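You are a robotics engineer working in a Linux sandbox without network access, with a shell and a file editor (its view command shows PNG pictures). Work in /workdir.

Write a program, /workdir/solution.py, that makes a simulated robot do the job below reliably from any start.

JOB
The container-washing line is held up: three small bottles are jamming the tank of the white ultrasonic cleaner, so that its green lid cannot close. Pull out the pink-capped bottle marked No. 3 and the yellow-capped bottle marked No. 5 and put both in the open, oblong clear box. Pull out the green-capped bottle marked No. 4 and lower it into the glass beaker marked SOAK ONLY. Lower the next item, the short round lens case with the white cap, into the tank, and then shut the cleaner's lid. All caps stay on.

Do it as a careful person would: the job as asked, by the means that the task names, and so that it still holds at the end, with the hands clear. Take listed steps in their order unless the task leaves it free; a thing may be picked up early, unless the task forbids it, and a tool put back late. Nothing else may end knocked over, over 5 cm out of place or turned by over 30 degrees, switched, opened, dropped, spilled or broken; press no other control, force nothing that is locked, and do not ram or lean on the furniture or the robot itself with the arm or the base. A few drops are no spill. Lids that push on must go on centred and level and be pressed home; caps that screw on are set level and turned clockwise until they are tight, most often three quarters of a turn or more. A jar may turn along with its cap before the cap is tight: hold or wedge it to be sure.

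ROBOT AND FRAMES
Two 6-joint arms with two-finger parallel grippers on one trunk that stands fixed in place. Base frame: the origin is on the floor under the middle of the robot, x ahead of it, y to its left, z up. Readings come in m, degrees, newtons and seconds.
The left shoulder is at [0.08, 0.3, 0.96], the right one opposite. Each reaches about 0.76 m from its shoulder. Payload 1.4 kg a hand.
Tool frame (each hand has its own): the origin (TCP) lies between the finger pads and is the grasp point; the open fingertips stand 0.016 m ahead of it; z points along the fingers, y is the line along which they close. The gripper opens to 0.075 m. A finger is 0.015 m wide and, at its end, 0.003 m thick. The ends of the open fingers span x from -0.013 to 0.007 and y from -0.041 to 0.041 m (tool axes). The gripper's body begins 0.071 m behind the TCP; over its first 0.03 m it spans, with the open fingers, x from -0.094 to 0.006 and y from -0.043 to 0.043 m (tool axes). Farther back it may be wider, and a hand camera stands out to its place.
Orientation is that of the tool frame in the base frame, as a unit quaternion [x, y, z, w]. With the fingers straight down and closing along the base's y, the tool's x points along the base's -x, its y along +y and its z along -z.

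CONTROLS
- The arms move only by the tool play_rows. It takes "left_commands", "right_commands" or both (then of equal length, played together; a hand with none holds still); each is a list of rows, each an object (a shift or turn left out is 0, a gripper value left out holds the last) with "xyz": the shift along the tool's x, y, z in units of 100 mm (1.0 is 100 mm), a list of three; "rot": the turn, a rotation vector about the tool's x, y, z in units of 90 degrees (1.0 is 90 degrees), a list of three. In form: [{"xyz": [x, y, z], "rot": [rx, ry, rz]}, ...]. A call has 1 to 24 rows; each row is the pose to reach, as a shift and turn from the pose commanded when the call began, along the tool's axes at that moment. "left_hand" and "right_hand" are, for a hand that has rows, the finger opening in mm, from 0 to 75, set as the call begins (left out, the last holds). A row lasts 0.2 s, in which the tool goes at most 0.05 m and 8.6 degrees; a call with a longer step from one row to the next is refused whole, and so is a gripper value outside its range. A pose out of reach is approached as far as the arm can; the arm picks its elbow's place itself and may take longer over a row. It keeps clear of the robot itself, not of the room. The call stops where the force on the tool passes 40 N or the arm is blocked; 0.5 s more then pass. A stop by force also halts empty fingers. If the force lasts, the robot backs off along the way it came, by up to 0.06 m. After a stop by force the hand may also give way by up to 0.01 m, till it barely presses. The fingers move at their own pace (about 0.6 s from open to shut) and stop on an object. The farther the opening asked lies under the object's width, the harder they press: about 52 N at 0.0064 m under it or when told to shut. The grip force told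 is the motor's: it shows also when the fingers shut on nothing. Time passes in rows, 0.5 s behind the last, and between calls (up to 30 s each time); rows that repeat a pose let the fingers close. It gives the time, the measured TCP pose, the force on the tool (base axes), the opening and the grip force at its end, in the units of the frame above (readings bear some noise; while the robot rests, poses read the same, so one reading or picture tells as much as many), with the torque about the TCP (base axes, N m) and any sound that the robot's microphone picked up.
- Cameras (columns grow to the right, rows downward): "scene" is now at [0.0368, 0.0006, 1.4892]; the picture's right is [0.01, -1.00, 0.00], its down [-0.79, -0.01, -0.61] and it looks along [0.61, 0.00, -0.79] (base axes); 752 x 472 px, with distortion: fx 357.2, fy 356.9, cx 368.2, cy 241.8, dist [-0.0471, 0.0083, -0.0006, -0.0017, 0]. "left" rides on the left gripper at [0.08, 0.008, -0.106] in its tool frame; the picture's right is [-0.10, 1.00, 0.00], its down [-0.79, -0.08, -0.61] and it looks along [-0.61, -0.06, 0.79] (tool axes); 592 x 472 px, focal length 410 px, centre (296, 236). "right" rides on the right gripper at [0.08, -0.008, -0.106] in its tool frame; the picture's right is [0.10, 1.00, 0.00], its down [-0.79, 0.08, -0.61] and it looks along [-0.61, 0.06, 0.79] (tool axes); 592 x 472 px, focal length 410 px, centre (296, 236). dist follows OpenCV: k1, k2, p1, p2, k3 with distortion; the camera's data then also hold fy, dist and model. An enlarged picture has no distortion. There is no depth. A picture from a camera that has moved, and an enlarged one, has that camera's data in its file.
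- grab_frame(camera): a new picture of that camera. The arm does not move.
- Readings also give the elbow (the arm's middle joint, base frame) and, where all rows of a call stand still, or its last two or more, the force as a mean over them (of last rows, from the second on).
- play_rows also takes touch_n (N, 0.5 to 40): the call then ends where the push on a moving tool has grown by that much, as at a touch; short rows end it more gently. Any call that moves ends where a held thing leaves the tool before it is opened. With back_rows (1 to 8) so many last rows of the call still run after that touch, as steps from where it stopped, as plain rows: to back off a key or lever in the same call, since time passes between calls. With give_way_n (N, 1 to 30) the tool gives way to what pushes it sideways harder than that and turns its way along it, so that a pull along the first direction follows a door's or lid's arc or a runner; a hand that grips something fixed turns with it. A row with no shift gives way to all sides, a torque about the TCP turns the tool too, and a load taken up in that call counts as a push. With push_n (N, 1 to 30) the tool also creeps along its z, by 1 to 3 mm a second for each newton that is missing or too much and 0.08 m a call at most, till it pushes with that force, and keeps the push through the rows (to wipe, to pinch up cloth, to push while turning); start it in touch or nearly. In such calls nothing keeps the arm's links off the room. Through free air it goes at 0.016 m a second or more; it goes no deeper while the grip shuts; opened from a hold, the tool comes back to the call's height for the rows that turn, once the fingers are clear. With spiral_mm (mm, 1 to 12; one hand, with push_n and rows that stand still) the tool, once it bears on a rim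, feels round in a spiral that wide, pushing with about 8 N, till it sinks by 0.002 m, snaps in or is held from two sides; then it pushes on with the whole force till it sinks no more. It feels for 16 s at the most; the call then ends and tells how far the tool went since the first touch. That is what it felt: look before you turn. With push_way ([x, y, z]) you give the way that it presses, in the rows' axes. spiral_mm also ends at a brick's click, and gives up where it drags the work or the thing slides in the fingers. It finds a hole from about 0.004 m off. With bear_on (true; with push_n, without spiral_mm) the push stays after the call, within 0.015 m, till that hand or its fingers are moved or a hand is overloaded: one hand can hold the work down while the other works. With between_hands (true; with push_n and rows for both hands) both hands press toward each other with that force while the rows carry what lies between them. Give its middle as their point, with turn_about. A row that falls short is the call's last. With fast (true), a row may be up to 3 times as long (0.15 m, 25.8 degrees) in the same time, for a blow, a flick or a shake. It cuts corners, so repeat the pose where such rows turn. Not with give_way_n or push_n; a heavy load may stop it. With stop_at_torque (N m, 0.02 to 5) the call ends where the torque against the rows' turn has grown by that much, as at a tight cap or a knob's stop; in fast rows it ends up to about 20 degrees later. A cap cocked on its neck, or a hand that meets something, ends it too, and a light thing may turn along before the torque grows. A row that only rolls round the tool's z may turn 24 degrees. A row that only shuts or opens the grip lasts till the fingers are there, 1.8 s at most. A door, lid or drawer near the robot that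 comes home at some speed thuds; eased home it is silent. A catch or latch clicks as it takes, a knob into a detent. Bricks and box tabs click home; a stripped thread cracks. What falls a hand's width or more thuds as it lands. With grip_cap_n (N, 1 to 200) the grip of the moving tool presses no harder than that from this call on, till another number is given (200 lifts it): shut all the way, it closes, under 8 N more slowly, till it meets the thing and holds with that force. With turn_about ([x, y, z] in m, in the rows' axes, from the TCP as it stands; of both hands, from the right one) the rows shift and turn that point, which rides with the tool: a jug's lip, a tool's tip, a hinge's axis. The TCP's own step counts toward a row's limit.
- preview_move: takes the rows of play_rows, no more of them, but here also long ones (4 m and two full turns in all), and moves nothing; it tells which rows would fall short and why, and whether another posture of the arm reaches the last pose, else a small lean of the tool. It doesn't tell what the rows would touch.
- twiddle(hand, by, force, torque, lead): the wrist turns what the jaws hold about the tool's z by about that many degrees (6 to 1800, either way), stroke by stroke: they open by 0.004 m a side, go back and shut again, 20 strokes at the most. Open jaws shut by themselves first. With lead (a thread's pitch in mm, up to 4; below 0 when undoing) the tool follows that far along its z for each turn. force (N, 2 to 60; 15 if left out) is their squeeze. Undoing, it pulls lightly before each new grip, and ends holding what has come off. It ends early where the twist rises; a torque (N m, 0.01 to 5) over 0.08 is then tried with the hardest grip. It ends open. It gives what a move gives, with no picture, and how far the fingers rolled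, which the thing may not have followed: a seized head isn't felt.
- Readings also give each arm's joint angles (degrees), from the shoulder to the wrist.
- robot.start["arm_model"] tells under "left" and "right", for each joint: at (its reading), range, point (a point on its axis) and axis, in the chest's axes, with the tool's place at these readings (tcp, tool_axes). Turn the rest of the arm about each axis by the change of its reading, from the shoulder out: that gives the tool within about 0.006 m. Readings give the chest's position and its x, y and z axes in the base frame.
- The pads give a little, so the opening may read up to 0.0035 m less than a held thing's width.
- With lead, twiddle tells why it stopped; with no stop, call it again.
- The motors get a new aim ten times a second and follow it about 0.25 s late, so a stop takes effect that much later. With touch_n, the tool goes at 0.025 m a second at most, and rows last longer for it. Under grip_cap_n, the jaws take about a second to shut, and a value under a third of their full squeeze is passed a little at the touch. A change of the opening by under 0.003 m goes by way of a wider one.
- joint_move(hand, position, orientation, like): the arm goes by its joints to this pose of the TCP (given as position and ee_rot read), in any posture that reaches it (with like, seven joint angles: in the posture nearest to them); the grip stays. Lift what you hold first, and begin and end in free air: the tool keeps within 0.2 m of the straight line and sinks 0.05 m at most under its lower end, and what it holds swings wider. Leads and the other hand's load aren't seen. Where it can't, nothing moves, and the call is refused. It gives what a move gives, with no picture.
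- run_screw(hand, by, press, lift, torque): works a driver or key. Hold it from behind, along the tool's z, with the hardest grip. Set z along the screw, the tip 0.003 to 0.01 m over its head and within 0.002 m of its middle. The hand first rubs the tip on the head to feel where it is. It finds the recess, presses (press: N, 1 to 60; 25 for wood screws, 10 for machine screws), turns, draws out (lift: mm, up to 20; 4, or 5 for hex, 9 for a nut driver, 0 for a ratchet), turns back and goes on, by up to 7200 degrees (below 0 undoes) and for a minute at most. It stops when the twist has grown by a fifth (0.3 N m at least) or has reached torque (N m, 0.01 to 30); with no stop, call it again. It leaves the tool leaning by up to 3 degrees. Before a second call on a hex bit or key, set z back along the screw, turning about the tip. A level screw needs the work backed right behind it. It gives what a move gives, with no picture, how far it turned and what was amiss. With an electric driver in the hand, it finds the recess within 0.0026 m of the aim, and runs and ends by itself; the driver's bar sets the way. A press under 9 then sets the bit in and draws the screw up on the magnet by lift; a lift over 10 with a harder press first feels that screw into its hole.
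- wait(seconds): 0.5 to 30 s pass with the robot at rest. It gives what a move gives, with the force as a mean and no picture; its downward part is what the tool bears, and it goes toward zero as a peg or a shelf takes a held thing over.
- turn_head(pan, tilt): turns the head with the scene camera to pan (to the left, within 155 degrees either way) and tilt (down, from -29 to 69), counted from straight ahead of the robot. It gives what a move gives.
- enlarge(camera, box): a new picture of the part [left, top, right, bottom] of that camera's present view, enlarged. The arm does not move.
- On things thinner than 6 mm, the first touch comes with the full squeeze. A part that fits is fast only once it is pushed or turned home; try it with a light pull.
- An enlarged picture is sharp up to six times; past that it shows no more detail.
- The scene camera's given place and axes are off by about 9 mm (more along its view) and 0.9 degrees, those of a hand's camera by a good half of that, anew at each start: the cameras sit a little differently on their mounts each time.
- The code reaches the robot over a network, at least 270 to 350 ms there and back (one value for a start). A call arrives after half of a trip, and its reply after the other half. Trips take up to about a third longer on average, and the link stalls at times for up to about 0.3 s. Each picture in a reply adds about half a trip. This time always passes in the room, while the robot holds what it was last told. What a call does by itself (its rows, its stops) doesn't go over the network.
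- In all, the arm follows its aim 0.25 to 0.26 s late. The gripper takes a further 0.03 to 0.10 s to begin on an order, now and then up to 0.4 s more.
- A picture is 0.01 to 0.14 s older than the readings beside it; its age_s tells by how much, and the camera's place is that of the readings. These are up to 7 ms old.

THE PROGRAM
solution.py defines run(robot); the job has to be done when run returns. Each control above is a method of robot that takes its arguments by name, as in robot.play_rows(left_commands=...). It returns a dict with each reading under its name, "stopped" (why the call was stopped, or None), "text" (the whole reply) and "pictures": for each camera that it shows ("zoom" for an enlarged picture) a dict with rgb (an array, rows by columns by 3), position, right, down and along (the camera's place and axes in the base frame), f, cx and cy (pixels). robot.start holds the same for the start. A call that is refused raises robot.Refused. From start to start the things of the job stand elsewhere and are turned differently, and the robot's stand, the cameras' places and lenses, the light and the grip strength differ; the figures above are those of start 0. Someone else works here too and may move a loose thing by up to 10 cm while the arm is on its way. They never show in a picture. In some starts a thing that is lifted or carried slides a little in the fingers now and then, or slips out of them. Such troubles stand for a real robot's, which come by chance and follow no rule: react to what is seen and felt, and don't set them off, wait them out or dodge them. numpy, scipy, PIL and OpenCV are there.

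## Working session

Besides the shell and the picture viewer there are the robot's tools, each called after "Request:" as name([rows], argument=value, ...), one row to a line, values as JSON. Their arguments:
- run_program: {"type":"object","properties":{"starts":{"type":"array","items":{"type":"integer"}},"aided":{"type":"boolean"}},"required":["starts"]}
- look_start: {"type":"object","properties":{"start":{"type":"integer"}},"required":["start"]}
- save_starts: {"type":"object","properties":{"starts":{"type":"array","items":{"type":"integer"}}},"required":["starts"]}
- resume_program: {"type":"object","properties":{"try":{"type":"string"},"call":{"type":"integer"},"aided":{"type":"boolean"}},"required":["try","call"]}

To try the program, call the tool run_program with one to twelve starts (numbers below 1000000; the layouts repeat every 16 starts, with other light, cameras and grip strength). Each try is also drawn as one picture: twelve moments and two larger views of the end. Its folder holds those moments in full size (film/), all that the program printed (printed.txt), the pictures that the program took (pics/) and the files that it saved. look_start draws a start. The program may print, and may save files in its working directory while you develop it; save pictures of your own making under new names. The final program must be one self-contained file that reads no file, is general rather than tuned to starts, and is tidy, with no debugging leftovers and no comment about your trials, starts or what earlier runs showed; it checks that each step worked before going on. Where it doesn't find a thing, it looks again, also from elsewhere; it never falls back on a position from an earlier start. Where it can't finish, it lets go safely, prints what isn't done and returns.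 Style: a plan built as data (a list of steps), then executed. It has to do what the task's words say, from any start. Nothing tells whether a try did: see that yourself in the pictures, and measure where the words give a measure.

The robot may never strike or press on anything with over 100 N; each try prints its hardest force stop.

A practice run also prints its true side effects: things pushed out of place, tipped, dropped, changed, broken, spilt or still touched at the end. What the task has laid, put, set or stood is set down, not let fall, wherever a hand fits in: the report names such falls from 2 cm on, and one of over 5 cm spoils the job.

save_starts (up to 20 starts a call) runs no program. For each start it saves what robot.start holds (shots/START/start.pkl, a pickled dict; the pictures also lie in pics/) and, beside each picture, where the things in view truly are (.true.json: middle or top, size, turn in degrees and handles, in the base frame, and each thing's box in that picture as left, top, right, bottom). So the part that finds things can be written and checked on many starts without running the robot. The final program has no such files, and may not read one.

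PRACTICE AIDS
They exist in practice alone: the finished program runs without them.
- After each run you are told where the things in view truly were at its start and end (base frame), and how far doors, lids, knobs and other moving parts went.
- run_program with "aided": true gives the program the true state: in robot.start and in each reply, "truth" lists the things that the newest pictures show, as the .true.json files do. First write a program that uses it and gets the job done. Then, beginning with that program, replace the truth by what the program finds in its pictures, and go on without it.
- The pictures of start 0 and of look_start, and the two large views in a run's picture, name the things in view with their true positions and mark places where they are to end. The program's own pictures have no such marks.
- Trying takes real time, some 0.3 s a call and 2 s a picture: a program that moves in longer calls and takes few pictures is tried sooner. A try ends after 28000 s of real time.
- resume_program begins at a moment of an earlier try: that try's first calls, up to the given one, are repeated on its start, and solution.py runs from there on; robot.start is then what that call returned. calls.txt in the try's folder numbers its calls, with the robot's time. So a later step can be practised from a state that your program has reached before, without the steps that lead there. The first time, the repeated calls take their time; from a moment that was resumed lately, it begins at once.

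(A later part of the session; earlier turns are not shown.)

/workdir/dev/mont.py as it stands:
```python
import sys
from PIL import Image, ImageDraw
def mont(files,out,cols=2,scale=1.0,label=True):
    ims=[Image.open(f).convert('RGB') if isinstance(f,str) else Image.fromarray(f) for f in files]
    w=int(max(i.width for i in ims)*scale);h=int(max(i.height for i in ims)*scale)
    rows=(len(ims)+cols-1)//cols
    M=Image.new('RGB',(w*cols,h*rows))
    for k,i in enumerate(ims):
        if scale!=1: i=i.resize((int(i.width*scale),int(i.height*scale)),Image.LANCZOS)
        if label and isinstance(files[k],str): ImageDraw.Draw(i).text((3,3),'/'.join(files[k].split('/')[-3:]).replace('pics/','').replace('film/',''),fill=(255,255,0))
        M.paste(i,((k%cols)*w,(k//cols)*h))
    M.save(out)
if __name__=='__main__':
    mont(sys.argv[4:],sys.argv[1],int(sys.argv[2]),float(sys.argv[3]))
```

Request:
run_program(starts=[163,168,161,177,179,189], aided=true)

```text
start 163: the program ran to its end; ended at 358 s after 244 calls; force stops 0; side effects: none; picture: runs/022_start163/film.png
truly, at the start (base frame, m): travel bottle middle [0.65, 0.088, 0.902], turned -90.0 degrees; travel box middle [0.556, 0.274, 0.83], turned 14.0 degrees; travel bottle middle [0.65, 0.04, 0.902], turned -90.0 degrees; travel bottle middle [0.65, -0.008, 0.902], turned -90.0 degrees; soaking beaker middle [0.495, -0.147, 0.847], turned 76.0 degrees; ultrasonic cleaner middle [0.652, 0.04, 0.859], turned -90.0 degrees; ultrasonic cleaner lid middle [0.717, 0.04, 0.99], turned to 88.0 degrees (shut 0.0, open 105.0); dial middle [0.52, -0.33, 0.848], turned to 0.0 degrees (shut 0.0, open 355.0); kitchen timer middle [0.52, -0.33, 0.817], turned -90.0 degrees; sponge middle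 [0.52, 0.54, 0.816]; lens case cap middle [0.49, -0.04, 0.833], turned -90.0 degrees; ultrasonic cleaner time key middle [0.582, 0.084, 0.853], slid to -0.0 (shut 0.0, open 0.002); travel bottle cap middle [0.65, 0.088, 0.935], turned -90.0 degrees; ultrasonic cleaner start key middle [0.582, -0.004, 0.853], slid to -0.0 (shut 0.0, open 0.002); kitchen roll middle [0.75, -0.33, 0.915], turned -90.0 degrees; top sideboard drawer middle [0.561, 0.11, 0.631], slid to 0.0 (shut 0.0, open 0.308)
truly, at the end (base frame, m): travel bottle middle [0.591, 0.281, 0.844], turned -26.0 degrees; travel box middle [0.556, 0.274, 0.83], turned 14.0 degrees; travel bottle middle [0.644, 0.036, 0.898], turned -89.0 degrees; travel bottle middle [0.65, -0.008, 0.902], turned -90.0 degrees; soaking beaker middle [0.495, -0.147, 0.847], turned 76.0 degrees; lens case middle [0.49, -0.04, 0.818], turned -90.0 degrees; ultrasonic cleaner middle [0.652, 0.04, 0.859], turned -90.0 degrees; ultrasonic cleaner lid middle [0.717, 0.04, 0.99], turned to 88.0 degrees (shut 0.0, open 105.0); dial middle [0.52, -0.33, 0.848], turned to 0.0 degrees (shut 0.0, open 355.0); kitchen timer middle [0.52, -0.33, 0.817], turned -90.0 degrees; sponge middle [0.52, 0.54, 0.816]; travel bottle cap middle [0.591, 0.281, 0.877], turned -26.0 degrees
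truly, parts that move: ultrasonic cleaner lid turns from 0 (shut) to 105 (open) degrees: 88 at the start, 88 to 88 on the way, 88 at the end; dial turns from 0 (shut) to 355 (open) degrees: 0 at the start, 0 to 0 on the way, 0 at the end; ultrasonic cleaner time key slides from 0 (shut) to 2 (open) mm: -0 at the start, -0 to -0 on the way, -0 at the end; ultrasonic cleaner start key slides from 0 (shut) to 2 (open) mm: -0 at the start, -0 to -0 on the way, -0 at the end; top sideboard drawer slides from 0 (shut) to 308 (open) mm: 0 at the start, 0 to 0 on the way, 0 at the end; spray bottle trigger turns from 0 (shut) to 20 (open) degrees: -0 at the start, -0 to -0 on the way, -0 at the end
Trouble (put the yellow-capped bottle No. 5 in the clear box): the arm was stopped: (made up) the held thing left
Trouble (put the yellow-capped bottle No. 5 in the clear box): no hand can take the yellow-capped bottle
Trouble (put the yellow-capped bottle No. 5 in the clear box): no hand can take the yellow-capped bottle
Trouble (put the yellow-capped bottle No. 5 in the clear box): no hand can take the yellow-capped bottle
Trouble (put the yellow-capped bottle No. 5 in the clear box): the right hand stays 14 mm from its goal
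Trouble (put the yellow-capped bottle No. 5 in the clear box): the left hand stays 12 mm from its goal
Not done: put the yellow-capped bottle No. 5 in the clear box; lower the green-capped bottle No. 4 into the beaker; lower the lens case into the tank; check that everything is in its place; shut the cleaner's lid

start 168: the program ran to its end; ended at 484 s after 249 calls; force stops 0; side effects: none; picture: runs/022_start168/film.png
truly, at the start (base frame, m): travel bottle middle [0.65, -0.012, 0.902], turned -90.0 degrees; travel box middle [0.548, 0.231, 0.83], turned -94.0 degrees; travel bottle middle [0.65, -0.06, 0.902], turned -90.0 degrees; travel bottle middle [0.65, -0.108, 0.902], turned -90.0 degrees; soaking beaker middle [0.629, -0.258, 0.847], turned 101.0 degrees; lens case middle [0.49, -0.14, 0.818], turned -90.0 degrees; ultrasonic cleaner middle [0.652, -0.06, 0.859], turned -90.0 degrees; ultrasonic cleaner lid middle [0.717, -0.06, 0.99], turned to 88.0 degrees (shut 0.0, open 105.0); dial middle [0.52, -0.43, 0.848], turned to 0.0 degrees (shut 0.0, open 355.0); kitchen timer middle [0.52, -0.43, 0.817], turned -90.0 degrees; lens case cap middle [0.49, -0.14, 0.833], turned -90.0 degrees; sponge middle [0.52, 0.44, 0.816]; ultrasonic cleaner start key middle [0.582, -0.104, 0.853], slid to -0.0 (shut 0.0, open 0.002); travel bottle cap middle [0.65, -0.108, 0.935], turned -90.0 degrees; ultrasonic cleaner time key middle [0.582, -0.016, 0.853], slid to -0.0 (shut 0.0, open 0.002); spray bottle trigger middle [0.713, 0.32, 1.025], turned to -0.0 degrees (shut 0.0, open 20.0)
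truly, at the end (base frame, m): travel bottle middle [0.542, 0.201, 0.844], turned -37.0 degrees; travel box middle [0.548, 0.231, 0.83], turned -94.0 degrees; travel bottle middle [0.517, 0.073, 0.84], turned -34.0 degrees; travel bottle middle [0.638, -0.122, 0.903], turned -82.0 degrees; soaking beaker middle [0.629, -0.258, 0.847], turned 101.0 degrees; lens case middle [0.49, -0.14, 0.818], turned -90.0 degrees; ultrasonic cleaner middle [0.655, -0.064, 0.859], turned -86.0 degrees; ultrasonic cleaner lid middle [0.726, -0.058, 0.99], turned to 92.8 degrees (shut 0.0, open 105.0); dial middle [0.52, -0.43, 0.848], turned to 0.0 degrees (shut 0.0, open 355.0); sponge middle [0.52, 0.44, 0.816]; kitchen timer middle [0.52, -0.43, 0.817], turned -90.0 degrees; travel bottle cap middle [0.542, 0.201, 0.877], turned -37.0 degrees; lens case cap middle [0.49, -0.14, 0.833], turned -90.0 degrees; kitchen scale middle [0.465, 0.745, 0.759], turned -90.0 degrees; travel bottle cap middle [0.623, -0.131, 0.932], turned -82.0 degrees
truly, parts that move: ultrasonic cleaner lid turns from 0 (shut) to 105 (open) degrees: 88 at the start, 88 to 92.8 on the way, 92.8 at the end; dial turns from 0 (shut) to 355 (open) degrees: 0 at the start, 0 to 0 on the way, 0 at the end; ultrasonic cleaner start key slides from 0 (shut) to 2 (open) mm: -0 at the start, -0 to -0 on the way, -0 at the end; ultrasonic cleaner time key slides from 0 (shut) to 2 (open) mm: -0 at the start, -0 to -0 on the way, -0 at the end; spray bottle trigger turns from 0 (shut) to 20 (open) degrees: -0 at the start, -0 to -0 on the way, -0 at the end; kitchen scale tare button slides from 0 (shut) to 2 (open) mm: -0 at the start, -0 to -0 on the way, -0 at the end; top sideboard drawer slides from 0 (shut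) to 308 (open) mm: 0 at the start, 0 to 0 on the way, 0 at the end
Trouble (put the yellow-capped bottle No. 5 in the clear box): the arm was stopped: (made up) the held thing left
Trouble (put the yellow-capped bottle No. 5 in the clear box): the right hand stays 6 mm from its goal
Trouble (put the yellow-capped bottle No. 5 in the clear box): the right hand stays 5 mm from its goal
Trouble (put the yellow-capped bottle No. 5 in the clear box): the clear box is not where it was seen
Trouble (put the yellow-capped bottle No. 5 in the clear box): the clear box is not where it was seen
Trouble (put the yellow-capped bottle No. 5 in the clear box): the clear box is not where it was seen
Not done: put the yellow-capped bottle No. 5 in the clear box; lower the green-capped bottle No. 4 into the beaker; lower the lens case into the tank; check that everything is in its place; shut the cleaner's lid

start 161: the program ran to its end; ended at 469 s after 250 calls; force stops 0; side effects: none; picture: runs/022_start161/film.png
truly, at the start (base frame, m): travel bottle middle [0.6, 0.088, 0.902], turned -90.0 degrees; travel box middle [0.536, 0.298, 0.83], turned -66.0 degrees; travel bottle middle [0.6, 0.04, 0.902], turned -90.0 degrees; travel bottle middle [0.6, -0.008, 0.902], turned -90.0 degrees; soaking beaker middle [0.564, -0.152, 0.847], turned 93.0 degrees; ultrasonic cleaner middle [0.602, 0.04, 0.859], turned -90.0 degrees; ultrasonic cleaner lid middle [0.667, 0.04, 0.99], turned to 88.0 degrees (shut 0.0, open 105.0); dial middle [0.47, -0.33, 0.848], turned to 0.0 degrees (shut 0.0, open 355.0); kitchen timer middle [0.47, -0.33, 0.817], turned -90.0 degrees; ultrasonic cleaner time key middle [0.532, 0.084, 0.853], slid to -0.0 (shut 0.0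, open 0.002); sponge middle [0.47, 0.54, 0.816]; lens case cap middle [0.44, -0.04, 0.833], turned -90.0 degrees; travel bottle cap middle [0.6, 0.088, 0.935], turned -90.0 degrees; kitchen roll middle [0.7, -0.33, 0.915], turned -90.0 degrees; spray bottle trigger middle [0.663, 0.42, 1.025], turned to -0.0 degrees (shut 0.0, open 20.0); ultrasonic cleaner start key middle [0.532, -0.004, 0.853], slid to -0.0 (shut 0.0, open 0.002)
truly, at the end (base frame, m): travel bottle middle [0.542, 0.268, 0.844], turned -119.0 degrees; travel box middle [0.536, 0.298, 0.83], turned -66.0 degrees; travel bottle middle [0.522, 0.317, 0.844], turned -12.0 degrees; soaking beaker middle [0.564, -0.152, 0.847], turned 93.0 degrees; ultrasonic cleaner middle [0.602, 0.04, 0.859], turned -90.0 degrees; ultrasonic cleaner lid middle [0.6, 0.04, 0.924], turned to -0.0 degrees (shut 0.0, open 105.0); dial middle [0.47, -0.33, 0.848], turned to 0.0 degrees (shut 0.0, open 355.0); kitchen timer middle [0.47, -0.33, 0.817], turned -90.0 degrees; travel bottle cap middle [0.522, 0.317, 0.877], turned -12.0 degrees; sponge middle [0.47, 0.54, 0.816]; travel bottle cap middle [0.542, 0.268, 0.877], turned -119.0 degrees; spray bottle trigger middle [0.663, 0.42, 1.025], turned to -0.0 degrees (shut 0.0, open 20.0); travel bottle cap middle [0.559, -0.153, 0.877], turned -105.0 degrees; spray bottle middle [0.7, 0.42, 0.935], turned 0.0 degrees; ultrasonic cleaner time key middle [0.532, 0.084, 0.853], slid to -0.0 (shut 0.0, open 0.002); large water bottle middle [0.7, 0.55, 0.956], turned -90.0 degrees
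truly, parts that move: ultrasonic cleaner lid turns from 0 (shut) to 105 (open) degrees: 88 at the start, -0 to 89.7 on the way, -0 at the end; dial turns from 0 (shut) to 355 (open) degrees: 0 at the start, 0 to 0 on the way, 0 at the end; ultrasonic cleaner time key slides from 0 (shut) to 2 (open) mm: -0 at the start, -0 to -0 on the way, -0 at the end; spray bottle trigger turns from 0 (shut) to 20 (open) degrees: -0 at the start, -0 to -0 on the way, -0 at the end; ultrasonic cleaner start key slides from 0 (shut) to 2 (open) mm: -0 at the start, -0 to -0 on the way, -0 at the end; top sideboard drawer slides from 0 (shut) to 308 (open) mm: 0 at the start, 0 to 0 on the way, 0 at the end
Trouble (put the pink-capped bottle No. 3 in the clear box): the arm was stopped: (made up) the held thing left
Trouble (lower the green-capped bottle No. 4 into the beaker): the beaker is not where it was seen
The job is done.

start 177: the program ran to its end; ended at 447 s after 241 calls; force stops 0; side effects: none; picture: runs/022_start177/film.png
truly, at the start (base frame, m): travel bottle middle [0.6, 0.088, 0.902], turned -90.0 degrees; travel box middle [0.536, 0.298, 0.83], turned -66.0 degrees; travel bottle middle [0.6, 0.04, 0.902], turned -90.0 degrees; travel bottle middle [0.6, -0.008, 0.902], turned -90.0 degrees; soaking beaker middle [0.564, -0.152, 0.847], turned 93.0 degrees; ultrasonic cleaner middle [0.602, 0.04, 0.859], turned -90.0 degrees; ultrasonic cleaner lid middle [0.667, 0.04, 0.99], turned to 88.0 degrees (shut 0.0, open 105.0); dial middle [0.47, -0.33, 0.848], turned to 0.0 degrees (shut 0.0, open 355.0); kitchen timer middle [0.47, -0.33, 0.817], turned -90.0 degrees; sponge middle [0.47, 0.54, 0.816]; ultrasonic cleaner time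 key middle [0.532, 0.084, 0.853], slid to -0.0 (shut 0.0, open 0.002); lens case cap middle [0.44, -0.04, 0.833], turned -90.0 degrees; travel bottle cap middle [0.6, 0.088, 0.935], turned -90.0 degrees; kitchen roll middle [0.7, -0.33, 0.915], turned -90.0 degrees; spray bottle trigger middle [0.663, 0.42, 1.025], turned to -0.0 degrees (shut 0.0, open 20.0); ultrasonic cleaner start key middle [0.532, -0.004, 0.853], slid to -0.0 (shut 0.0, open 0.002)
truly, at the end (base frame, m): travel bottle middle [0.543, 0.266, 0.844], turned -19.0 degrees; travel box middle [0.536, 0.298, 0.83], turned -66.0 degrees; travel bottle middle [0.521, 0.317, 0.844], turned -19.0 degrees; soaking beaker middle [0.564, -0.152, 0.847], turned 93.0 degrees; ultrasonic cleaner middle [0.602, 0.04, 0.859], turned -90.0 degrees; ultrasonic cleaner lid middle [0.6, 0.04, 0.924], turned to -0.0 degrees (shut 0.0, open 105.0); dial middle [0.47, -0.33, 0.848], turned to 0.0 degrees (shut 0.0, open 355.0); kitchen timer middle [0.47, -0.33, 0.817], turned -90.0 degrees; travel bottle cap middle [0.521, 0.317, 0.877], turned -19.0 degrees; sponge middle [0.47, 0.54, 0.816]; travel bottle cap middle [0.543, 0.266, 0.877], turned -19.0 degrees; spray bottle trigger middle [0.663, 0.42, 1.025], turned to -0.0 degrees (shut 0.0, open 20.0); travel bottle cap middle [0.559, -0.152, 0.877], turned -99.0 degrees; spray bottle middle [0.7, 0.42, 0.935], turned 0.0 degrees; kitchen scale tare button middle [0.329, 0.79, 0.769], slid to -0.0 (shut 0.0, open 0.002); kitchen roll middle [0.7, -0.33, 0.915], turned -90.0 degrees
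truly, parts that move: ultrasonic cleaner lid turns from 0 (shut) to 105 (open) degrees: 88 at the start, -0 to 88 on the way, -0 at the end; dial turns from 0 (shut) to 355 (open) degrees: 0 at the start, 0 to 0 on the way, 0 at the end; ultrasonic cleaner time key slides from 0 (shut) to 2 (open) mm: -0 at the start, -0 to -0 on the way, -0 at the end; spray bottle trigger turns from 0 (shut) to 20 (open) degrees: -0 at the start, -0 to -0 on the way, -0 at the end; ultrasonic cleaner start key slides from 0 (shut) to 2 (open) mm: -0 at the start, -0 to -0 on the way, -0 at the end; kitchen scale tare button slides from 0 (shut) to 2 (open) mm: -0 at the start, -0 to -0 on the way, -0 at the end; top sideboard drawer slides from 0 (shut) to 308 (open) mm: 0 at the start, 0 to 0 on the way, 0 at the end
Trouble (put the yellow-capped bottle No. 5 in the clear box): the arm was stopped: (made up) the held thing left
Trouble (lower the green-capped bottle No. 4 into the beaker): the beaker is not where it was seen
The job is done.

start 179: the program ran to its end; ended at 286 s after 213 calls; force stops 0; side effects: spare bottle was dropped, not set down; picture: runs/022_start179/film.png
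truly, at the start (base frame, m): travel bottle middle [0.65, 0.088, 0.902], turned -90.0 degrees; travel box middle [0.556, 0.274, 0.83], turned 14.0 degrees; travel bottle middle [0.65, 0.04, 0.902], turned -90.0 degrees; travel bottle middle [0.65, -0.008, 0.902], turned -90.0 degrees; soaking beaker middle [0.495, -0.147, 0.847], turned 76.0 degrees; ultrasonic cleaner middle [0.652, 0.04, 0.859], turned -90.0 degrees; ultrasonic cleaner lid middle [0.717, 0.04, 0.99], turned to 88.0 degrees (shut 0.0, open 105.0); dial middle [0.52, -0.33, 0.848], turned to 0.0 degrees (shut 0.0, open 355.0); kitchen timer middle [0.52, -0.33, 0.817], turned -90.0 degrees; sponge middle [0.52, 0.54, 0.816]; lens case cap middle [0.49, -0.04, 0.833], turned -90.0 degrees; ultrasonic cleaner time key middle [0.582, 0.084, 0.853], slid to -0.0 (shut 0.0, open 0.002); travel bottle cap middle [0.65, 0.088, 0.935], turned -90.0 degrees; ultrasonic cleaner start key middle [0.582, -0.004, 0.853], slid to -0.0 (shut 0.0, open 0.002); kitchen roll middle [0.75, -0.33, 0.915], turned -90.0 degrees; top sideboard drawer middle [0.561, 0.11, 0.631], slid to 0.0 (shut 0.0, open 0.308)
truly, at the end (base frame, m): travel bottle middle [0.593, 0.275, 0.844], turned -35.0 degrees; travel box middle [0.556, 0.274, 0.83], turned 14.0 degrees; travel bottle middle [0.552, 0.267, 0.844], turned -27.0 degrees; soaking beaker middle [0.495, -0.147, 0.847], turned 76.0 degrees; lens case middle [0.49, -0.04, 0.818], turned -90.0 degrees; ultrasonic cleaner middle [0.652, 0.04, 0.859], turned -90.0 degrees; ultrasonic cleaner lid middle [0.717, 0.04, 0.99], turned to 88.0 degrees (shut 0.0, open 105.0); dial middle [0.52, -0.33, 0.848], turned to 0.0 degrees (shut 0.0, open 355.0); kitchen timer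 middle [0.52, -0.33, 0.817], turned -90.0 degrees; sponge middle [0.52, 0.54, 0.816]; travel bottle cap middle [0.552, 0.267, 0.877], turned -27.0 degrees; travel bottle cap middle [0.593, 0.275, 0.877], turned -35.0 degrees; spray bottle trigger middle [0.713, 0.42, 1.025], turned to -0.0 degrees (shut 0.0, open 20.0)
truly, parts that move: ultrasonic cleaner lid turns from 0 (shut) to 105 (open) degrees: 88 at the start, 88 to 88 on the way, 88 at the end; dial turns from 0 (shut) to 355 (open) degrees: 0 at the start, 0 to 0 on the way, 0 at the end; ultrasonic cleaner time key slides from 0 (shut) to 2 (open) mm: -0 at the start, -0 to -0 on the way, -0 at the end; ultrasonic cleaner start key slides from 0 (shut) to 2 (open) mm: -0 at the start, -0 to -0 on the way, -0 at the end; top sideboard drawer slides from 0 (shut) to 308 (open) mm: 0 at the start, 0 to 0 on the way, 0 at the end; spray bottle trigger turns from 0 (shut) to 20 (open) degrees: -0 at the start, -0 to -0 on the way, -0 at the end
Trouble (put the pink-capped bottle No. 3 in the clear box): the clear box is not where it was seen
Trouble (lower the green-capped bottle No. 4 into the beaker): the arm was stopped: (made up) the held thing left
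Trouble (lower the green-capped bottle No. 4 into the beaker): no hand can take the green-capped bottle
Trouble (lower the green-capped bottle No. 4 into the beaker): no hand can take the green-capped bottle
Trouble (lower the green-capped bottle No. 4 into the beaker): no hand can take the green-capped bottle
Trouble (lower the green-capped bottle No. 4 into the beaker): no hand can take the green-capped bottle
Trouble (lower the green-capped bottle No. 4 into the beaker): no hand can take the green-capped bottle
Not done: lower the green-capped bottle No. 4 into the beaker; lower the lens case into the tank; check that everything is in its place; shut the cleaner's lid

start 189: the program ran to its end; ended at 489 s after 243 calls; force stops 0; side effects: none; picture: runs/022_start189/film.png
truly, at the start (base frame, m): travel bottle middle [0.65, -0.012, 0.902], turned -90.0 degrees; travel box middle [0.634, 0.164, 0.83], turned -97.0 degrees; travel bottle middle [0.65, -0.06, 0.902], turned -90.0 degrees; travel bottle middle [0.65, -0.108, 0.902], turned -90.0 degrees; soaking beaker middle [0.464, -0.223, 0.847], turned 39.0 degrees; lens case middle [0.49, -0.14, 0.818], turned -90.0 degrees; ultrasonic cleaner middle [0.652, -0.06, 0.859], turned -90.0 degrees; ultrasonic cleaner lid middle [0.717, -0.06, 0.99], turned to 88.0 degrees (shut 0.0, open 105.0); dial middle [0.52, -0.43, 0.848], turned to 0.0 degrees (shut 0.0, open 355.0); lens case cap middle [0.49, -0.14, 0.833], turned -90.0 degrees; kitchen timer middle [0.52, -0.43, 0.817], turned -90.0 degrees; sponge middle [0.52, 0.44, 0.816]; ultrasonic cleaner start key middle [0.582, -0.104, 0.853], slid to -0.0 (shut 0.0, open 0.002); travel bottle cap middle [0.65, -0.108, 0.935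], turned -90.0 degrees; ultrasonic cleaner time key middle [0.582, -0.016, 0.853], slid to -0.0 (shut 0.0, open 0.002); spray bottle trigger middle [0.713, 0.32, 1.025], turned to -0.0 degrees (shut 0.0, open 20.0)
truly, at the end (base frame, m): travel bottle middle [0.627, 0.133, 0.844], turned -43.0 degrees; travel box middle [0.634, 0.164, 0.83], turned -97.0 degrees; travel bottle middle [0.632, 0.196, 0.844], turned -34.0 degrees; travel bottle middle [0.487, -0.226, 0.844], turned -103.0 degrees; soaking beaker middle [0.478, -0.224, 0.847], turned 40.0 degrees; ultrasonic cleaner middle [0.652, -0.06, 0.859], turned -90.0 degrees; ultrasonic cleaner lid middle [0.65, -0.06, 0.924], turned to -0.0 degrees (shut 0.0, open 105.0); dial middle [0.52, -0.43, 0.848], turned to 0.0 degrees (shut 0.0, open 355.0); sponge middle [0.52, 0.44, 0.816]; kitchen timer middle [0.52, -0.43, 0.817], turned -90.0 degrees; travel bottle cap middle [0.487, -0.226, 0.877], turned -103.0 degrees; kitchen scale tare button middle [0.379, 0.69, 0.769], slid to -0.0 (shut 0.0, open 0.002); travel bottle cap middle [0.632, 0.196, 0.877], turned -34.0 degrees; spray bottle trigger middle [0.713, 0.32, 1.025], turned to -0.0 degrees (shut 0.0, open 20.0); kitchen scale middle [0.465, 0.745, 0.759], turned -90.0 degrees
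truly, parts that move: ultrasonic cleaner lid turns from 0 (shut) to 105 (open) degrees: 88 at the start, -0 to 88 on the way, -0 at the end; dial turns from 0 (shut) to 355 (open) degrees: 0 at the start, 0 to 0 on the way, 0 at the end; ultrasonic cleaner start key slides from 0 (shut) to 2 (open) mm: -0 at the start, -0 to -0 on the way, -0 at the end; ultrasonic cleaner time key slides from 0 (shut) to 2 (open) mm: -0 at the start, -0 to -0 on the way, -0 at the end; spray bottle trigger turns from 0 (shut) to 20 (open) degrees: -0 at the start, -0 to -0 on the way, -0 at the end; top sideboard drawer slides from 0 (shut) to 308 (open) mm: 0 at the start, 0 to 0 on the way, 0 at the end; kitchen scale tare button slides from 0 (shut) to 2 (open) mm: -0 at the start, -0 to -0 on the way, -0 at the end
Trouble (lower the green-capped bottle No. 4 into the beaker): the arm was stopped: (made up) the held thing left
The job is done.
```

```bash
cd /workdir && grep -n "" runs/022_start168/trace.txt | grep -v " find [lpgy]" | cut -c1-170 | sed -n 48,175p
```

```text
63: 119.9   go left [ 0.638 -0.061  0.942] yaw -56 pitch 70 err [-0.1  0.7  2.8] w 0.0452 call 67
64: 121.6   go left [ 0.622 -0.038  0.95 ] yaw -56 pitch 70 err [-0.4  0.9  0.2] w 0.0452 call 68
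65: 124.1   go left [ 0.638 -0.062  0.94 ] yaw -56 pitch 70 err [0.3 0.3 2.1] w 0.0452 call 69
66: 129.0 PRINT fault drop yellow-capped bottle foot [ 0.0073 -0.0015  0.1323]
67: 133.8 PRINT Trouble (put the yellow-capped bottle No. 5 in the clear box): the arm was stopped: (made up) the held thing left
68: 140.8   go left [ 0.62  -0.03   1.059] yaw -56 pitch 74 err [-2.1 -0.1  5. ] w 0.0083 call 76
69: 152.0   go left [0.27 0.42 1.  ] yaw 25 pitch 25 err [-1.7  0.1  4.8] w 0.0083 call 78
70: 155.6 find cleaner True v42 q0.81 [ 0.6401 -0.0659  0.8   ] err [-12.0, -6.0, 0.0] tilt 0/0 lid 88.3 0.2s
71: 155.6 find clear box True v43 q0.81 [0.5394 0.2253 0.8   ] err [-9.0, -6.0, 1.0] tilt 0/0  0.1s
72: 155.6 find beaker True v44 q0.72 [ 0.6184 -0.2619  0.8   ] err [-11.0, -4.0, 1.0] tilt 0/0  0.1s
77: 155.6 find clear box True v49 q0.81 [0.5394 0.2253 0.8   ] err [-9.0, -6.0, 1.0] tilt 0/0  0.1s
79: 155.6   grasp yellow-capped bottle ('right', 6.2, 0.0815, 0.006) table 5 2.5s
80: 177.1   go right [ 0.553 -0.101  1.045] yaw 22 pitch 52 err [2.8 1.5 1.5] w 0.044 call 96
81: 177.1   correct right v54 q0.86 [ -8.1 -10.1  -9.6] [-1.5  2.3 -0.7] off [ -8. -10. -10.] [0.9 2.7 0. ]
82: 183.6   go right [ 0.614 -0.143  0.991] yaw 1 pitch 51 err [-0.5 -1.8 -2.2] w 0.044 call 98
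83: 183.6   correct right v55 q0.79 [-0.3  3.8 -2.1] [-0.5 -0.2 -1.2] off [ -8.  -6. -12.] [1.9 2.  0.4]
84: 186.3   go right [ 0.649 -0.126  0.959] yaw 1 pitch 51 err [0.2 0.  0.3] w 0.044 call 100
85: 186.3   correct right v56 q0.61 [ 1.4 -2.7  0.5] [ 0.1 -0.3 -0.2] off [ -7.  -9. -11.] [1.9 1.6 0.4]
86: 190.9   go right [ 0.677 -0.113  0.934] yaw 1 pitch 51 err [-3.6  0.1  5.1] w 0.044 call 102
87: 192.5   go right [ 0.658 -0.123  0.95 ] yaw 1 pitch 51 err [-0.5 -0.  -4.2] w 0.044 call 103
88: 194.8   go right [ 0.68  -0.113  0.931] yaw 1 pitch 51 err [-4.1 -1.8  8.1] w 0.044 call 104
89: 196.3   go right [ 0.66  -0.122  0.947] yaw 1 pitch 51 err [  0.5  -0.7 -10.2] w 0.044 call 105
90: 198.5   go right [ 0.681 -0.112  0.928] yaw 1 pitch 51 err [-2.4 -2.2 11.5] w 0.044 call 106
91: 198.5 PRINT Trouble (put the yellow-capped bottle No. 5 in the clear box): the right hand stays 6 mm from its goal
92: 203.7   go right [ 0.65  -0.127  0.995] yaw 1 pitch 51 err [ 1.8  0.1 -8.4] w 0.052 call 108
93: 213.7   go right [ 0.27 -0.42  1.  ] yaw -25 pitch 25 err [ 2.5 -0.6  1. ] w 0.052 call 110
94: 217.2 TRUE MOVE ultrasonic cleaner [0.652, -0.06, 0.859] -> [0.654, -0.062, 0.859] -90.0 -87.0 0
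95: 217.2 find cleaner True v58 q0.78 [ 0.6419 -0.0682  0.8   ] err [-12.0, -6.0, 0.0] tilt 0/0 lid 90.9 0.2s
96: 217.2 find clear box True v59 q0.81 [0.5394 0.2253 0.8   ] err [-9.0, -6.0, 1.0] tilt 0/0  0.1s
97: 217.2 find beaker True v60 q0.72 [ 0.6184 -0.2619  0.8   ] err [-11.0, -4.0, 1.0] tilt 0/0  0.1s
102: 217.2 find clear box True v65 q0.81 [0.5394 0.2253 0.8   ] err [-9.0, -6.0, 1.0] tilt 0/0  0.1s
104: 217.2   grasp yellow-capped bottle ('right', 8.15, 0.0815, 0.006) table 4 1.8s
105: 238.2   go right [ 0.555 -0.103  1.045] yaw 22 pitch 52 err [ 4.6  1.6 -0. ] w 0.0437 call 128
106: 238.2   correct right v70 q0.81 [-1.6 -1.1  0.9] [0.  1.  0.9] off [ -9. -10. -10.] [0.9 2.5 0.2]
107: 244.8   go right [ 0.615 -0.132  0.992] yaw -6 pitch 49 err [-0.2 -0.2 -2.5] w 0.0437 call 130
108: 244.8   correct right v71 q0.77 [-0.9  3.4 -1.2] [-1.  -0.5 -0.7] off [ -9.  -7. -11.] [ 1.9  1.7 -0.2]
109: 247.6   go right [ 0.652 -0.122  0.959] yaw -6 pitch 49 err [ 1.5 -0.   0.2] w 0.0437 call 132
110: 247.6   correct right v72 q0.57 [0.5 0.2 0.1] [ 0.1 -0.1 -0.1] off [ -9.  -7. -11.] [ 1.9  1.6 -0.1]
111: 252.1   go right [ 0.681 -0.115  0.933] yaw -6 pitch 49 err [-2.3 -0.9  3.8] w 0.0437 call 134
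112: 253.8   go right [ 0.66  -0.12   0.951] yaw -6 pitch 49 err [ 0.9 -0.6 -5.4] w 0.0437 call 135
113: 256.3   go right [ 0.682 -0.114  0.931] yaw -6 pitch 49 err [-4.2  0.7  5.3] w 0.0443 call 136
114: 258.0   go right [ 0.662 -0.121  0.949] yaw -6 pitch 49 err [ 1.3 -0.6 -4.4] w 0.0439 call 137
115: 260.2   go right [ 0.684 -0.115  0.929] yaw -6 pitch 49 err [-4.7  0.8  8. ] w 0.0443 call 138
116: 261.8   go right [ 0.663 -0.121  0.947] yaw -6 pitch 49 err [ 1.8 -0.5 -8. ] w 0.0439 call 139
117: 263.9   go right [ 0.685 -0.115  0.927] yaw -6 pitch 49 err [-2.9  1.3 10.9] w 0.0439 call 140
118: 263.9 PRINT Trouble (put the yellow-capped bottle No. 5 in the clear box): the right hand stays 5 mm from its goal
119: 269.1   go right [ 0.653 -0.122  0.994] yaw -5 pitch 49 err [ 1.7  2.4 -7.7] w 0.0519 call 142
120: 277.2   go right [ 0.27 -0.42  1.  ] yaw -25 pitch 25 err [ 3.6 -1.3  0.6] w 0.0519 call 144
121: 280.7 find cleaner True v74 q0.74 [ 0.6429 -0.0694  0.8   ] err [-12.0, -6.0, 0.0] tilt 0/0 lid 90.9 0.2s
122: 280.7 find clear box True v75 q0.81 [0.5394 0.2253 0.8   ] err [-9.0, -6.0, 1.0] tilt 0/0  0.1s
123: 280.7 find beaker True v76 q0.71 [ 0.6184 -0.2619  0.8   ] err [-11.0, -4.0, 1.0] tilt 0/0  0.1s
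128: 280.7 find clear box True v81 q0.81 [0.5394 0.2253 0.8   ] err [-9.0, -6.0, 1.0] tilt 0/0  0.1s
130: 280.7   grasp yellow-capped bottle ('right', 5.88, 0.0815, 0.006) table 4 4.1s
131: 304.1   go right [ 0.555 -0.104  1.045] yaw 22 pitch 52 err [4.3 2.7 0.8] w 0.0371 call 162
132: 304.1   correct right v86 q0.82 [ 0.3 -3.1  1.1] [0.4 1.1 0.7] off [ -9. -10. -10.] [0.9 2.4 0.1]
133: 310.9   go right [ 0.617 -0.17   0.976] yaw 17 pitch 63 err [ 0.  -1.4 -4.9] w 0.0371 call 164
134: 310.9   correct right v87 q0.73 [ 3.6  5.2 -0.4] [ 0.4  0.3 -1.6] off [ -5.  -4. -11.] [1.8 1.6 1.2]
135: 313.7   go right [ 0.651 -0.142  0.954] yaw 17 pitch 63 err [1.  1.3 0. ] w 0.0371 call 166
136: 313.7   correct right v88 q0.73 [ 0.7 -2.3 -1. ] [ 0.3 -0.2 -0.2] off [ -4.  -7. -12.] [1.6 1.3 1.4]
137: 317.2   go right [ 0.678 -0.119  0.936] yaw 17 pitch 63 err [-1.5 -0.8  3. ] w 0.0371 call 168
138: 319.0   go right [ 0.659 -0.135  0.948] yaw 17 pitch 63 err [-0.1  0.4 -2.3] w 0.0371 call 169
139: 321.3   go right [ 0.679 -0.118  0.934] yaw 17 pitch 63 err [-1.8 -1.3  4.3] w 0.0371 call 170
140: 326.7   go right [ 0.679 -0.118  1.015] yaw 17 pitch 64 err [ 1.2  1.7 -1.5] w 0.0249 call 172
141: 334.1   go right [ 0.555 -0.104  1.045] yaw 22 pitch 52 err [-0.   2.8 -3.1] w 0.0249 call 174
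142: 334.1   correct right v89 q0.60 [-6.3 -2.8  0.7] [-0.8  1.   1.4] off [-11. -10. -11.] [0.8 2.5 0.3]
143: 334.1   setting ('clear box', 1.41, array([0.532, 0.253, 0.89 ]), 'lean 8', 'gap 5') 0.1s
144: 343.2   go right [0.532 0.253 0.967] yaw 32 pitch 78 err [-1.4  1.6  0.1] w 0.0249 call 177
145: 343.2 find clear box False v94 q0.36 [0.5394 0.2253 0.8   ] -  3.7s
146: 343.2 PRINT Trouble (put the yellow-capped bottle No. 5 in the clear box): the clear box is not where it was seen
147: 354.1   go right [0.53  0.255 1.   ] yaw 32 pitch 80 err [0.7 1.1 4.7] w 0.0249 call 184
148: 364.5   go right [ 0.523 -0.449  1.04 ] yaw -0 pitch 52 err [ 0.4 -1.9 -2.6] w 0.0249 call 186
149: 365.6 find cleaner True v96 q0.72 [ 0.6433 -0.0698  0.8   ] err [-12.0, -6.0, 0.0] tilt 0/0 lid 93.3 0.2s
150: 365.6 find clear box True v97 q0.81 [0.5394 0.2253 0.8   ] err [-9.0, -6.0, 1.0] tilt 0/0  0.1s
151: 365.6 find beaker True v98 q0.72 [ 0.6184 -0.2619  0.8   ] err [-11.0, -4.0, 1.0] tilt 0/0  0.1s
155: 365.6 find clear box True v102 q0.81 [0.5394 0.2253 0.8   ] err [-9.0, -6.0, 1.0] tilt 0/0  0.1s
156: 378.4   go right [ 0.556 -0.104  1.045] yaw 22 pitch 52 err [-1.2  0.  -2.6] w 0.0249 call 199
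157: 378.4   correct right v106 q0.81 [2.1 0.5 0. ] [-0.3  0.  -0.1] off [ -9.  -9. -11.] [1.1 2.6 0.1]
158: 378.4   setting ('clear box', 1.41, array([0.532, 0.253, 0.89 ]), 'lean 8', 'gap 5') 0.1s
159: 387.3   go right [0.532 0.253 0.967] yaw 32 pitch 78 err [-1.8  0.8 -6. ] w 0.0249 call 202
160: 387.3 find clear box False v111 q0.36 [0.5394 0.2253 0.8   ] -  3.7s
161: 387.3 PRINT Trouble (put the yellow-capped bottle No. 5 in the clear box): the clear box is not where it was seen
162: 398.2   go right [0.53  0.254 1.   ] yaw 32 pitch 79 err [0.  0.5 3.7] w 0.0249 call 209
163: 408.9   go right [ 0.523 -0.45   1.04 ] yaw -0 pitch 52 err [ 1.1 -1.5 -1.7] w 0.0249 call 211
164: 410.2 find cleaner True v113 q0.72 [ 0.6433 -0.0698  0.8   ] err [-12.0, -6.0, 0.0] tilt 0/0 lid 93.2 0.2s
165: 410.2 find clear box True v114 q0.80 [0.5394 0.2253 0.8   ] err [-9.0, -6.0, 1.0] tilt 0/0  0.1s
166: 410.2 find beaker True v115 q0.71 [ 0.6184 -0.2619  0.8   ] err [-11.0, -4.0, 1.0] tilt 0/0  0.1s
170: 410.2 find clear box True v119 q0.80 [0.5394 0.2253 0.8   ] err [-9.0, -6.0, 1.0] tilt 0/0  0.1s
171: 422.8   go right [ 0.556 -0.104  1.045] yaw 22 pitch 52 err [-0.   1.5 -1.1] w 0.0249 call 224
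172: 422.8   correct right v123 q0.81 [-0.   0.2  1. ] [ 0.1 -0.1  0.1] off [ -9.  -9. -10.] [1.  2.5 0.1]
173: 422.8   setting ('clear box', 1.41, array([0.532, 0.253, 0.89 ]), 'lean 8', 'gap 5') 0.1s
174: 431.6   go right [0.532 0.253 0.967] yaw 32 pitch 78 err [-1.3  0.8  2.3] w 0.0249 call 227
175: 431.6 find clear box True v126 q0.60 [ 0.7414 -0.0748  0.8   ] err [193.0, -306.0, 1.0] tilt 0/0  1.9s
176: 431.6 PRINT Trouble (put the yellow-capped bottle No. 5 in the clear box): the clear box is not where it was seen
177: 439.1   go right [0.53  0.254 1.   ] yaw 32 pitch 79 err [1.  1.3 7.4] w 0.0249 call 232
178: 449.6   go right [ 0.523 -0.45   1.04 ] yaw -0 pitch 52 err [-0.3 -0.6 -1.3] w 0.0249 call 234
179: 457.6   go right [ 0.556 -0.104  1.045] yaw 22 pitch 52 err [-0.3  1.  -0.9] w 0.0249 call 239
180: 457.6   correct right v130 q0.81 [-0.1  0.1 -0.3] [-0.1  0.2 -0.1] off [ -9.  -9. -10.] [1.1 2.7 0.2]
181: 457.6   setting ('sideboard', -0.11, array([0.498, 0.068, 0.886]), 'lean 0', 'gap 28') 0.0s
182: 464.0   go right [0.498 0.068 0.926] yaw 40 pitch 70 err [-2.2 -0.1 -3.3] w 0.0249 call 241
183: 464.0   hold v131 q0.68 grip [ 6.6 -0.8  7.9] axis [69.7 -0.1] err [-15.0, -5.0, 3.0] tilt 9/1
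184: 464.0   setting ('sideboard', -0.11, array([0.499, 0.068, 0.89 ]), 'lean 0', 'gap 33') 0.1s
185: 467.0   go right [0.499 0.068 0.902] yaw 40 pitch 70 err [-0.9 -2.2 -3.1] w 0.0249 call 243
186: 468.9   go right [0.499 0.068 0.889] yaw 40 pitch 70 err [ 1.3 -0.3  4.5] w 0.0249 call 244
187: 468.9   release err [-14.0, -7.0, 3.0] tilt 8/1 [('travel bottle', [0.799, 0.883])]
188: 474.2   go right [0.5   0.068 0.932] yaw 40 pitch 70 err [1.1 0.6 3.8] w 0.0316 call 247
189: 484.1   go right [ 0.27 -0.42  1.  ] yaw -25 pitch 25 err [ 0.7  0.  -1.5] w 0.0316 call 249
190: 484.1 PRINT Not done: put the yellow-capped bottle No. 5 in the clear box; lower the green-capped bottle No. 4 into the beaker; lower the lens case into the tank; ch
```

```bash
cd /workdir && grep -n "" runs/022_start179/trace.txt | grep -v " find [clpyb]" | cut -c1-170 | tail -42
```

```text
89: 170.2   go left [0.548 0.267 0.925] yaw -0 pitch 58 err [1.6 0.5 2.3] w 0.0315 call 100
90: 175.8   go left [0.27 0.42 1.  ] yaw 25 pitch 25 err [-0.4 -0.3  3.3] w 0.0315 call 101
99: 175.8 find green-capped bottle True v67 q0.90 [ 0.6488 -0.0155  0.862 ] err [-1.0, -7.0, 0.0] tilt 0/0  0.1s
101: 175.8 find green-capped bottle True v69 q0.90 [ 0.6488 -0.0155  0.862 ] err [-1.0, -7.0, 0.0] tilt 0/0  0.1s
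102: 175.8   grasp green-capped bottle ('right', 1.99, 0.0815, 0.006) table None 2.2s
103: 194.4   go right [ 0.568 -0.014  1.045] yaw 29 pitch 52 err [ 1.3 -0.2  0.6] w 0.0446 call 116
104: 194.4   correct right v70 q0.87 [-3.4 -8.1 -1.1] [-0.3 -0.5 -1.5] off [-3. -8. -1.] [ 1.5 -0.3  0.6]
105: 198.6   go right [ 0.589 -0.065  1.   ] yaw 40 pitch 54 err [ 0.1 -0.9 -2.2] w 0.0446 call 118
106: 198.6   correct right v71 q0.87 [-1.2  1.  -0.6] [0.1 0.2 0.4] off [-5. -7. -2.] [ 1.  -0.2  0.5]
107: 201.2   go right [ 0.62  -0.039  0.971] yaw 40 pitch 54 err [0.1 1.6 1.5] w 0.0446 call 120
108: 201.2   correct right v72 q0.91 [ 2.2 -2.9  0.7] [-0. -0. -0.] off [ -2. -10.  -1.] [ 1.  -0.2  0.5]
109: 204.2   go right [ 0.645 -0.019  0.947] yaw 40 pitch 54 err [-0.4  0.6  0.8] w 0.0446 call 122
110: 208.4 PRINT fault drop green-capped bottle foot [ 0.0032 -0.0467  0.1075]
111: 212.8 PRINT Trouble (lower the green-capped bottle No. 4 into the beaker): the arm was stopped: (made up) the held thing left
112: 220.0   go right [ 0.618 -0.039  1.045] yaw 40 pitch 57 err [-1.5 -0.4  2.9] w 0.0079 call 129
113: 228.8   go right [ 0.27 -0.42  1.  ] yaw -25 pitch 25 err [-1.8  0.4  0.9] w 0.0079 call 131
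120: 232.2 find green-capped bottle True v80 q0.91 [0.6135 0.0214 0.8829] err [-1.0, -6.0, 2.0] tilt 91/94  0.4s
122: 232.2 find green-capped bottle True v82 q0.94 [0.6134 0.0212 0.8828] err [-1.0, -7.0, 2.0] tilt 91/94  0.5s
123: 232.2   grasp green-capped bottle None table 4 1.0s
124: 232.2   grasp green-capped bottle None table 4 1.0s
125: 232.2 PRINT Trouble (lower the green-capped bottle No. 4 into the beaker): no hand can take the green-capped bottle
132: 232.2 find green-capped bottle True v96 q0.94 [0.6134 0.0212 0.8829] err [-1.0, -7.0, 2.0] tilt 91/94  0.5s
134: 232.2 find green-capped bottle True v98 q0.93 [0.6122 0.0222 0.8844] err [-1.0, -6.0, 2.0] tilt 91/96  0.5s
135: 232.2   grasp green-capped bottle None table 4 1.0s
136: 232.2   grasp green-capped bottle None table 4 1.0s
137: 232.2 PRINT Trouble (lower the green-capped bottle No. 4 into the beaker): no hand can take the green-capped bottle
144: 232.2 find green-capped bottle True v112 q0.91 [0.6138 0.021  0.8824] err [-1.0, -7.0, 2.0] tilt 91/94  0.4s
146: 232.2 find green-capped bottle True v114 q0.94 [0.6134 0.0212 0.8828] err [-1.0, -7.0, 2.0] tilt 91/94  0.4s
147: 232.2   grasp green-capped bottle None table 4 1.0s
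148: 232.2   grasp green-capped bottle None table 4 1.0s
149: 232.2 PRINT Trouble (lower the green-capped bottle No. 4 into the beaker): no hand can take the green-capped bottle
156: 232.2 find green-capped bottle True v128 q0.94 [0.6135 0.0212 0.8828] err [-1.0, -7.0, 2.0] tilt 91/94  0.4s
158: 232.2 find green-capped bottle True v130 q0.94 [0.6134 0.0212 0.8829] err [-1.0, -7.0, 2.0] tilt 91/94  0.4s
159: 232.2   grasp green-capped bottle None table 4 1.0s
160: 232.2   grasp green-capped bottle None table 4 1.0s
161: 232.2 PRINT Trouble (lower the green-capped bottle No. 4 into the beaker): no hand can take the green-capped bottle
168: 232.2 find green-capped bottle True v144 q0.92 [0.6124 0.0219 0.8841] err [-1.0, -6.0, 2.0] tilt 91/96  0.4s
170: 232.2 find green-capped bottle True v146 q0.92 [0.6136 0.0211 0.8827] err [-1.0, -7.0, 2.0] tilt 91/94  0.5s
171: 232.2   grasp green-capped bottle None table 4 1.0s
172: 232.2   grasp green-capped bottle None table 4 1.0s
173: 232.2 PRINT Trouble (lower the green-capped bottle No. 4 into the beaker): no hand can take the green-capped bottle
174: 232.2 PRINT Not done: lower the green-capped bottle No. 4 into the beaker; lower the lens case into the tank; check that everything is in its place; shut the cleaner
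```

```bash
cd /workdir && python3 dev/mont.py /tmp/m.png 3 0.65 runs/022_start168/ov/{090,091,092,124,125,126}.jpg
```

```text
(no output)
```

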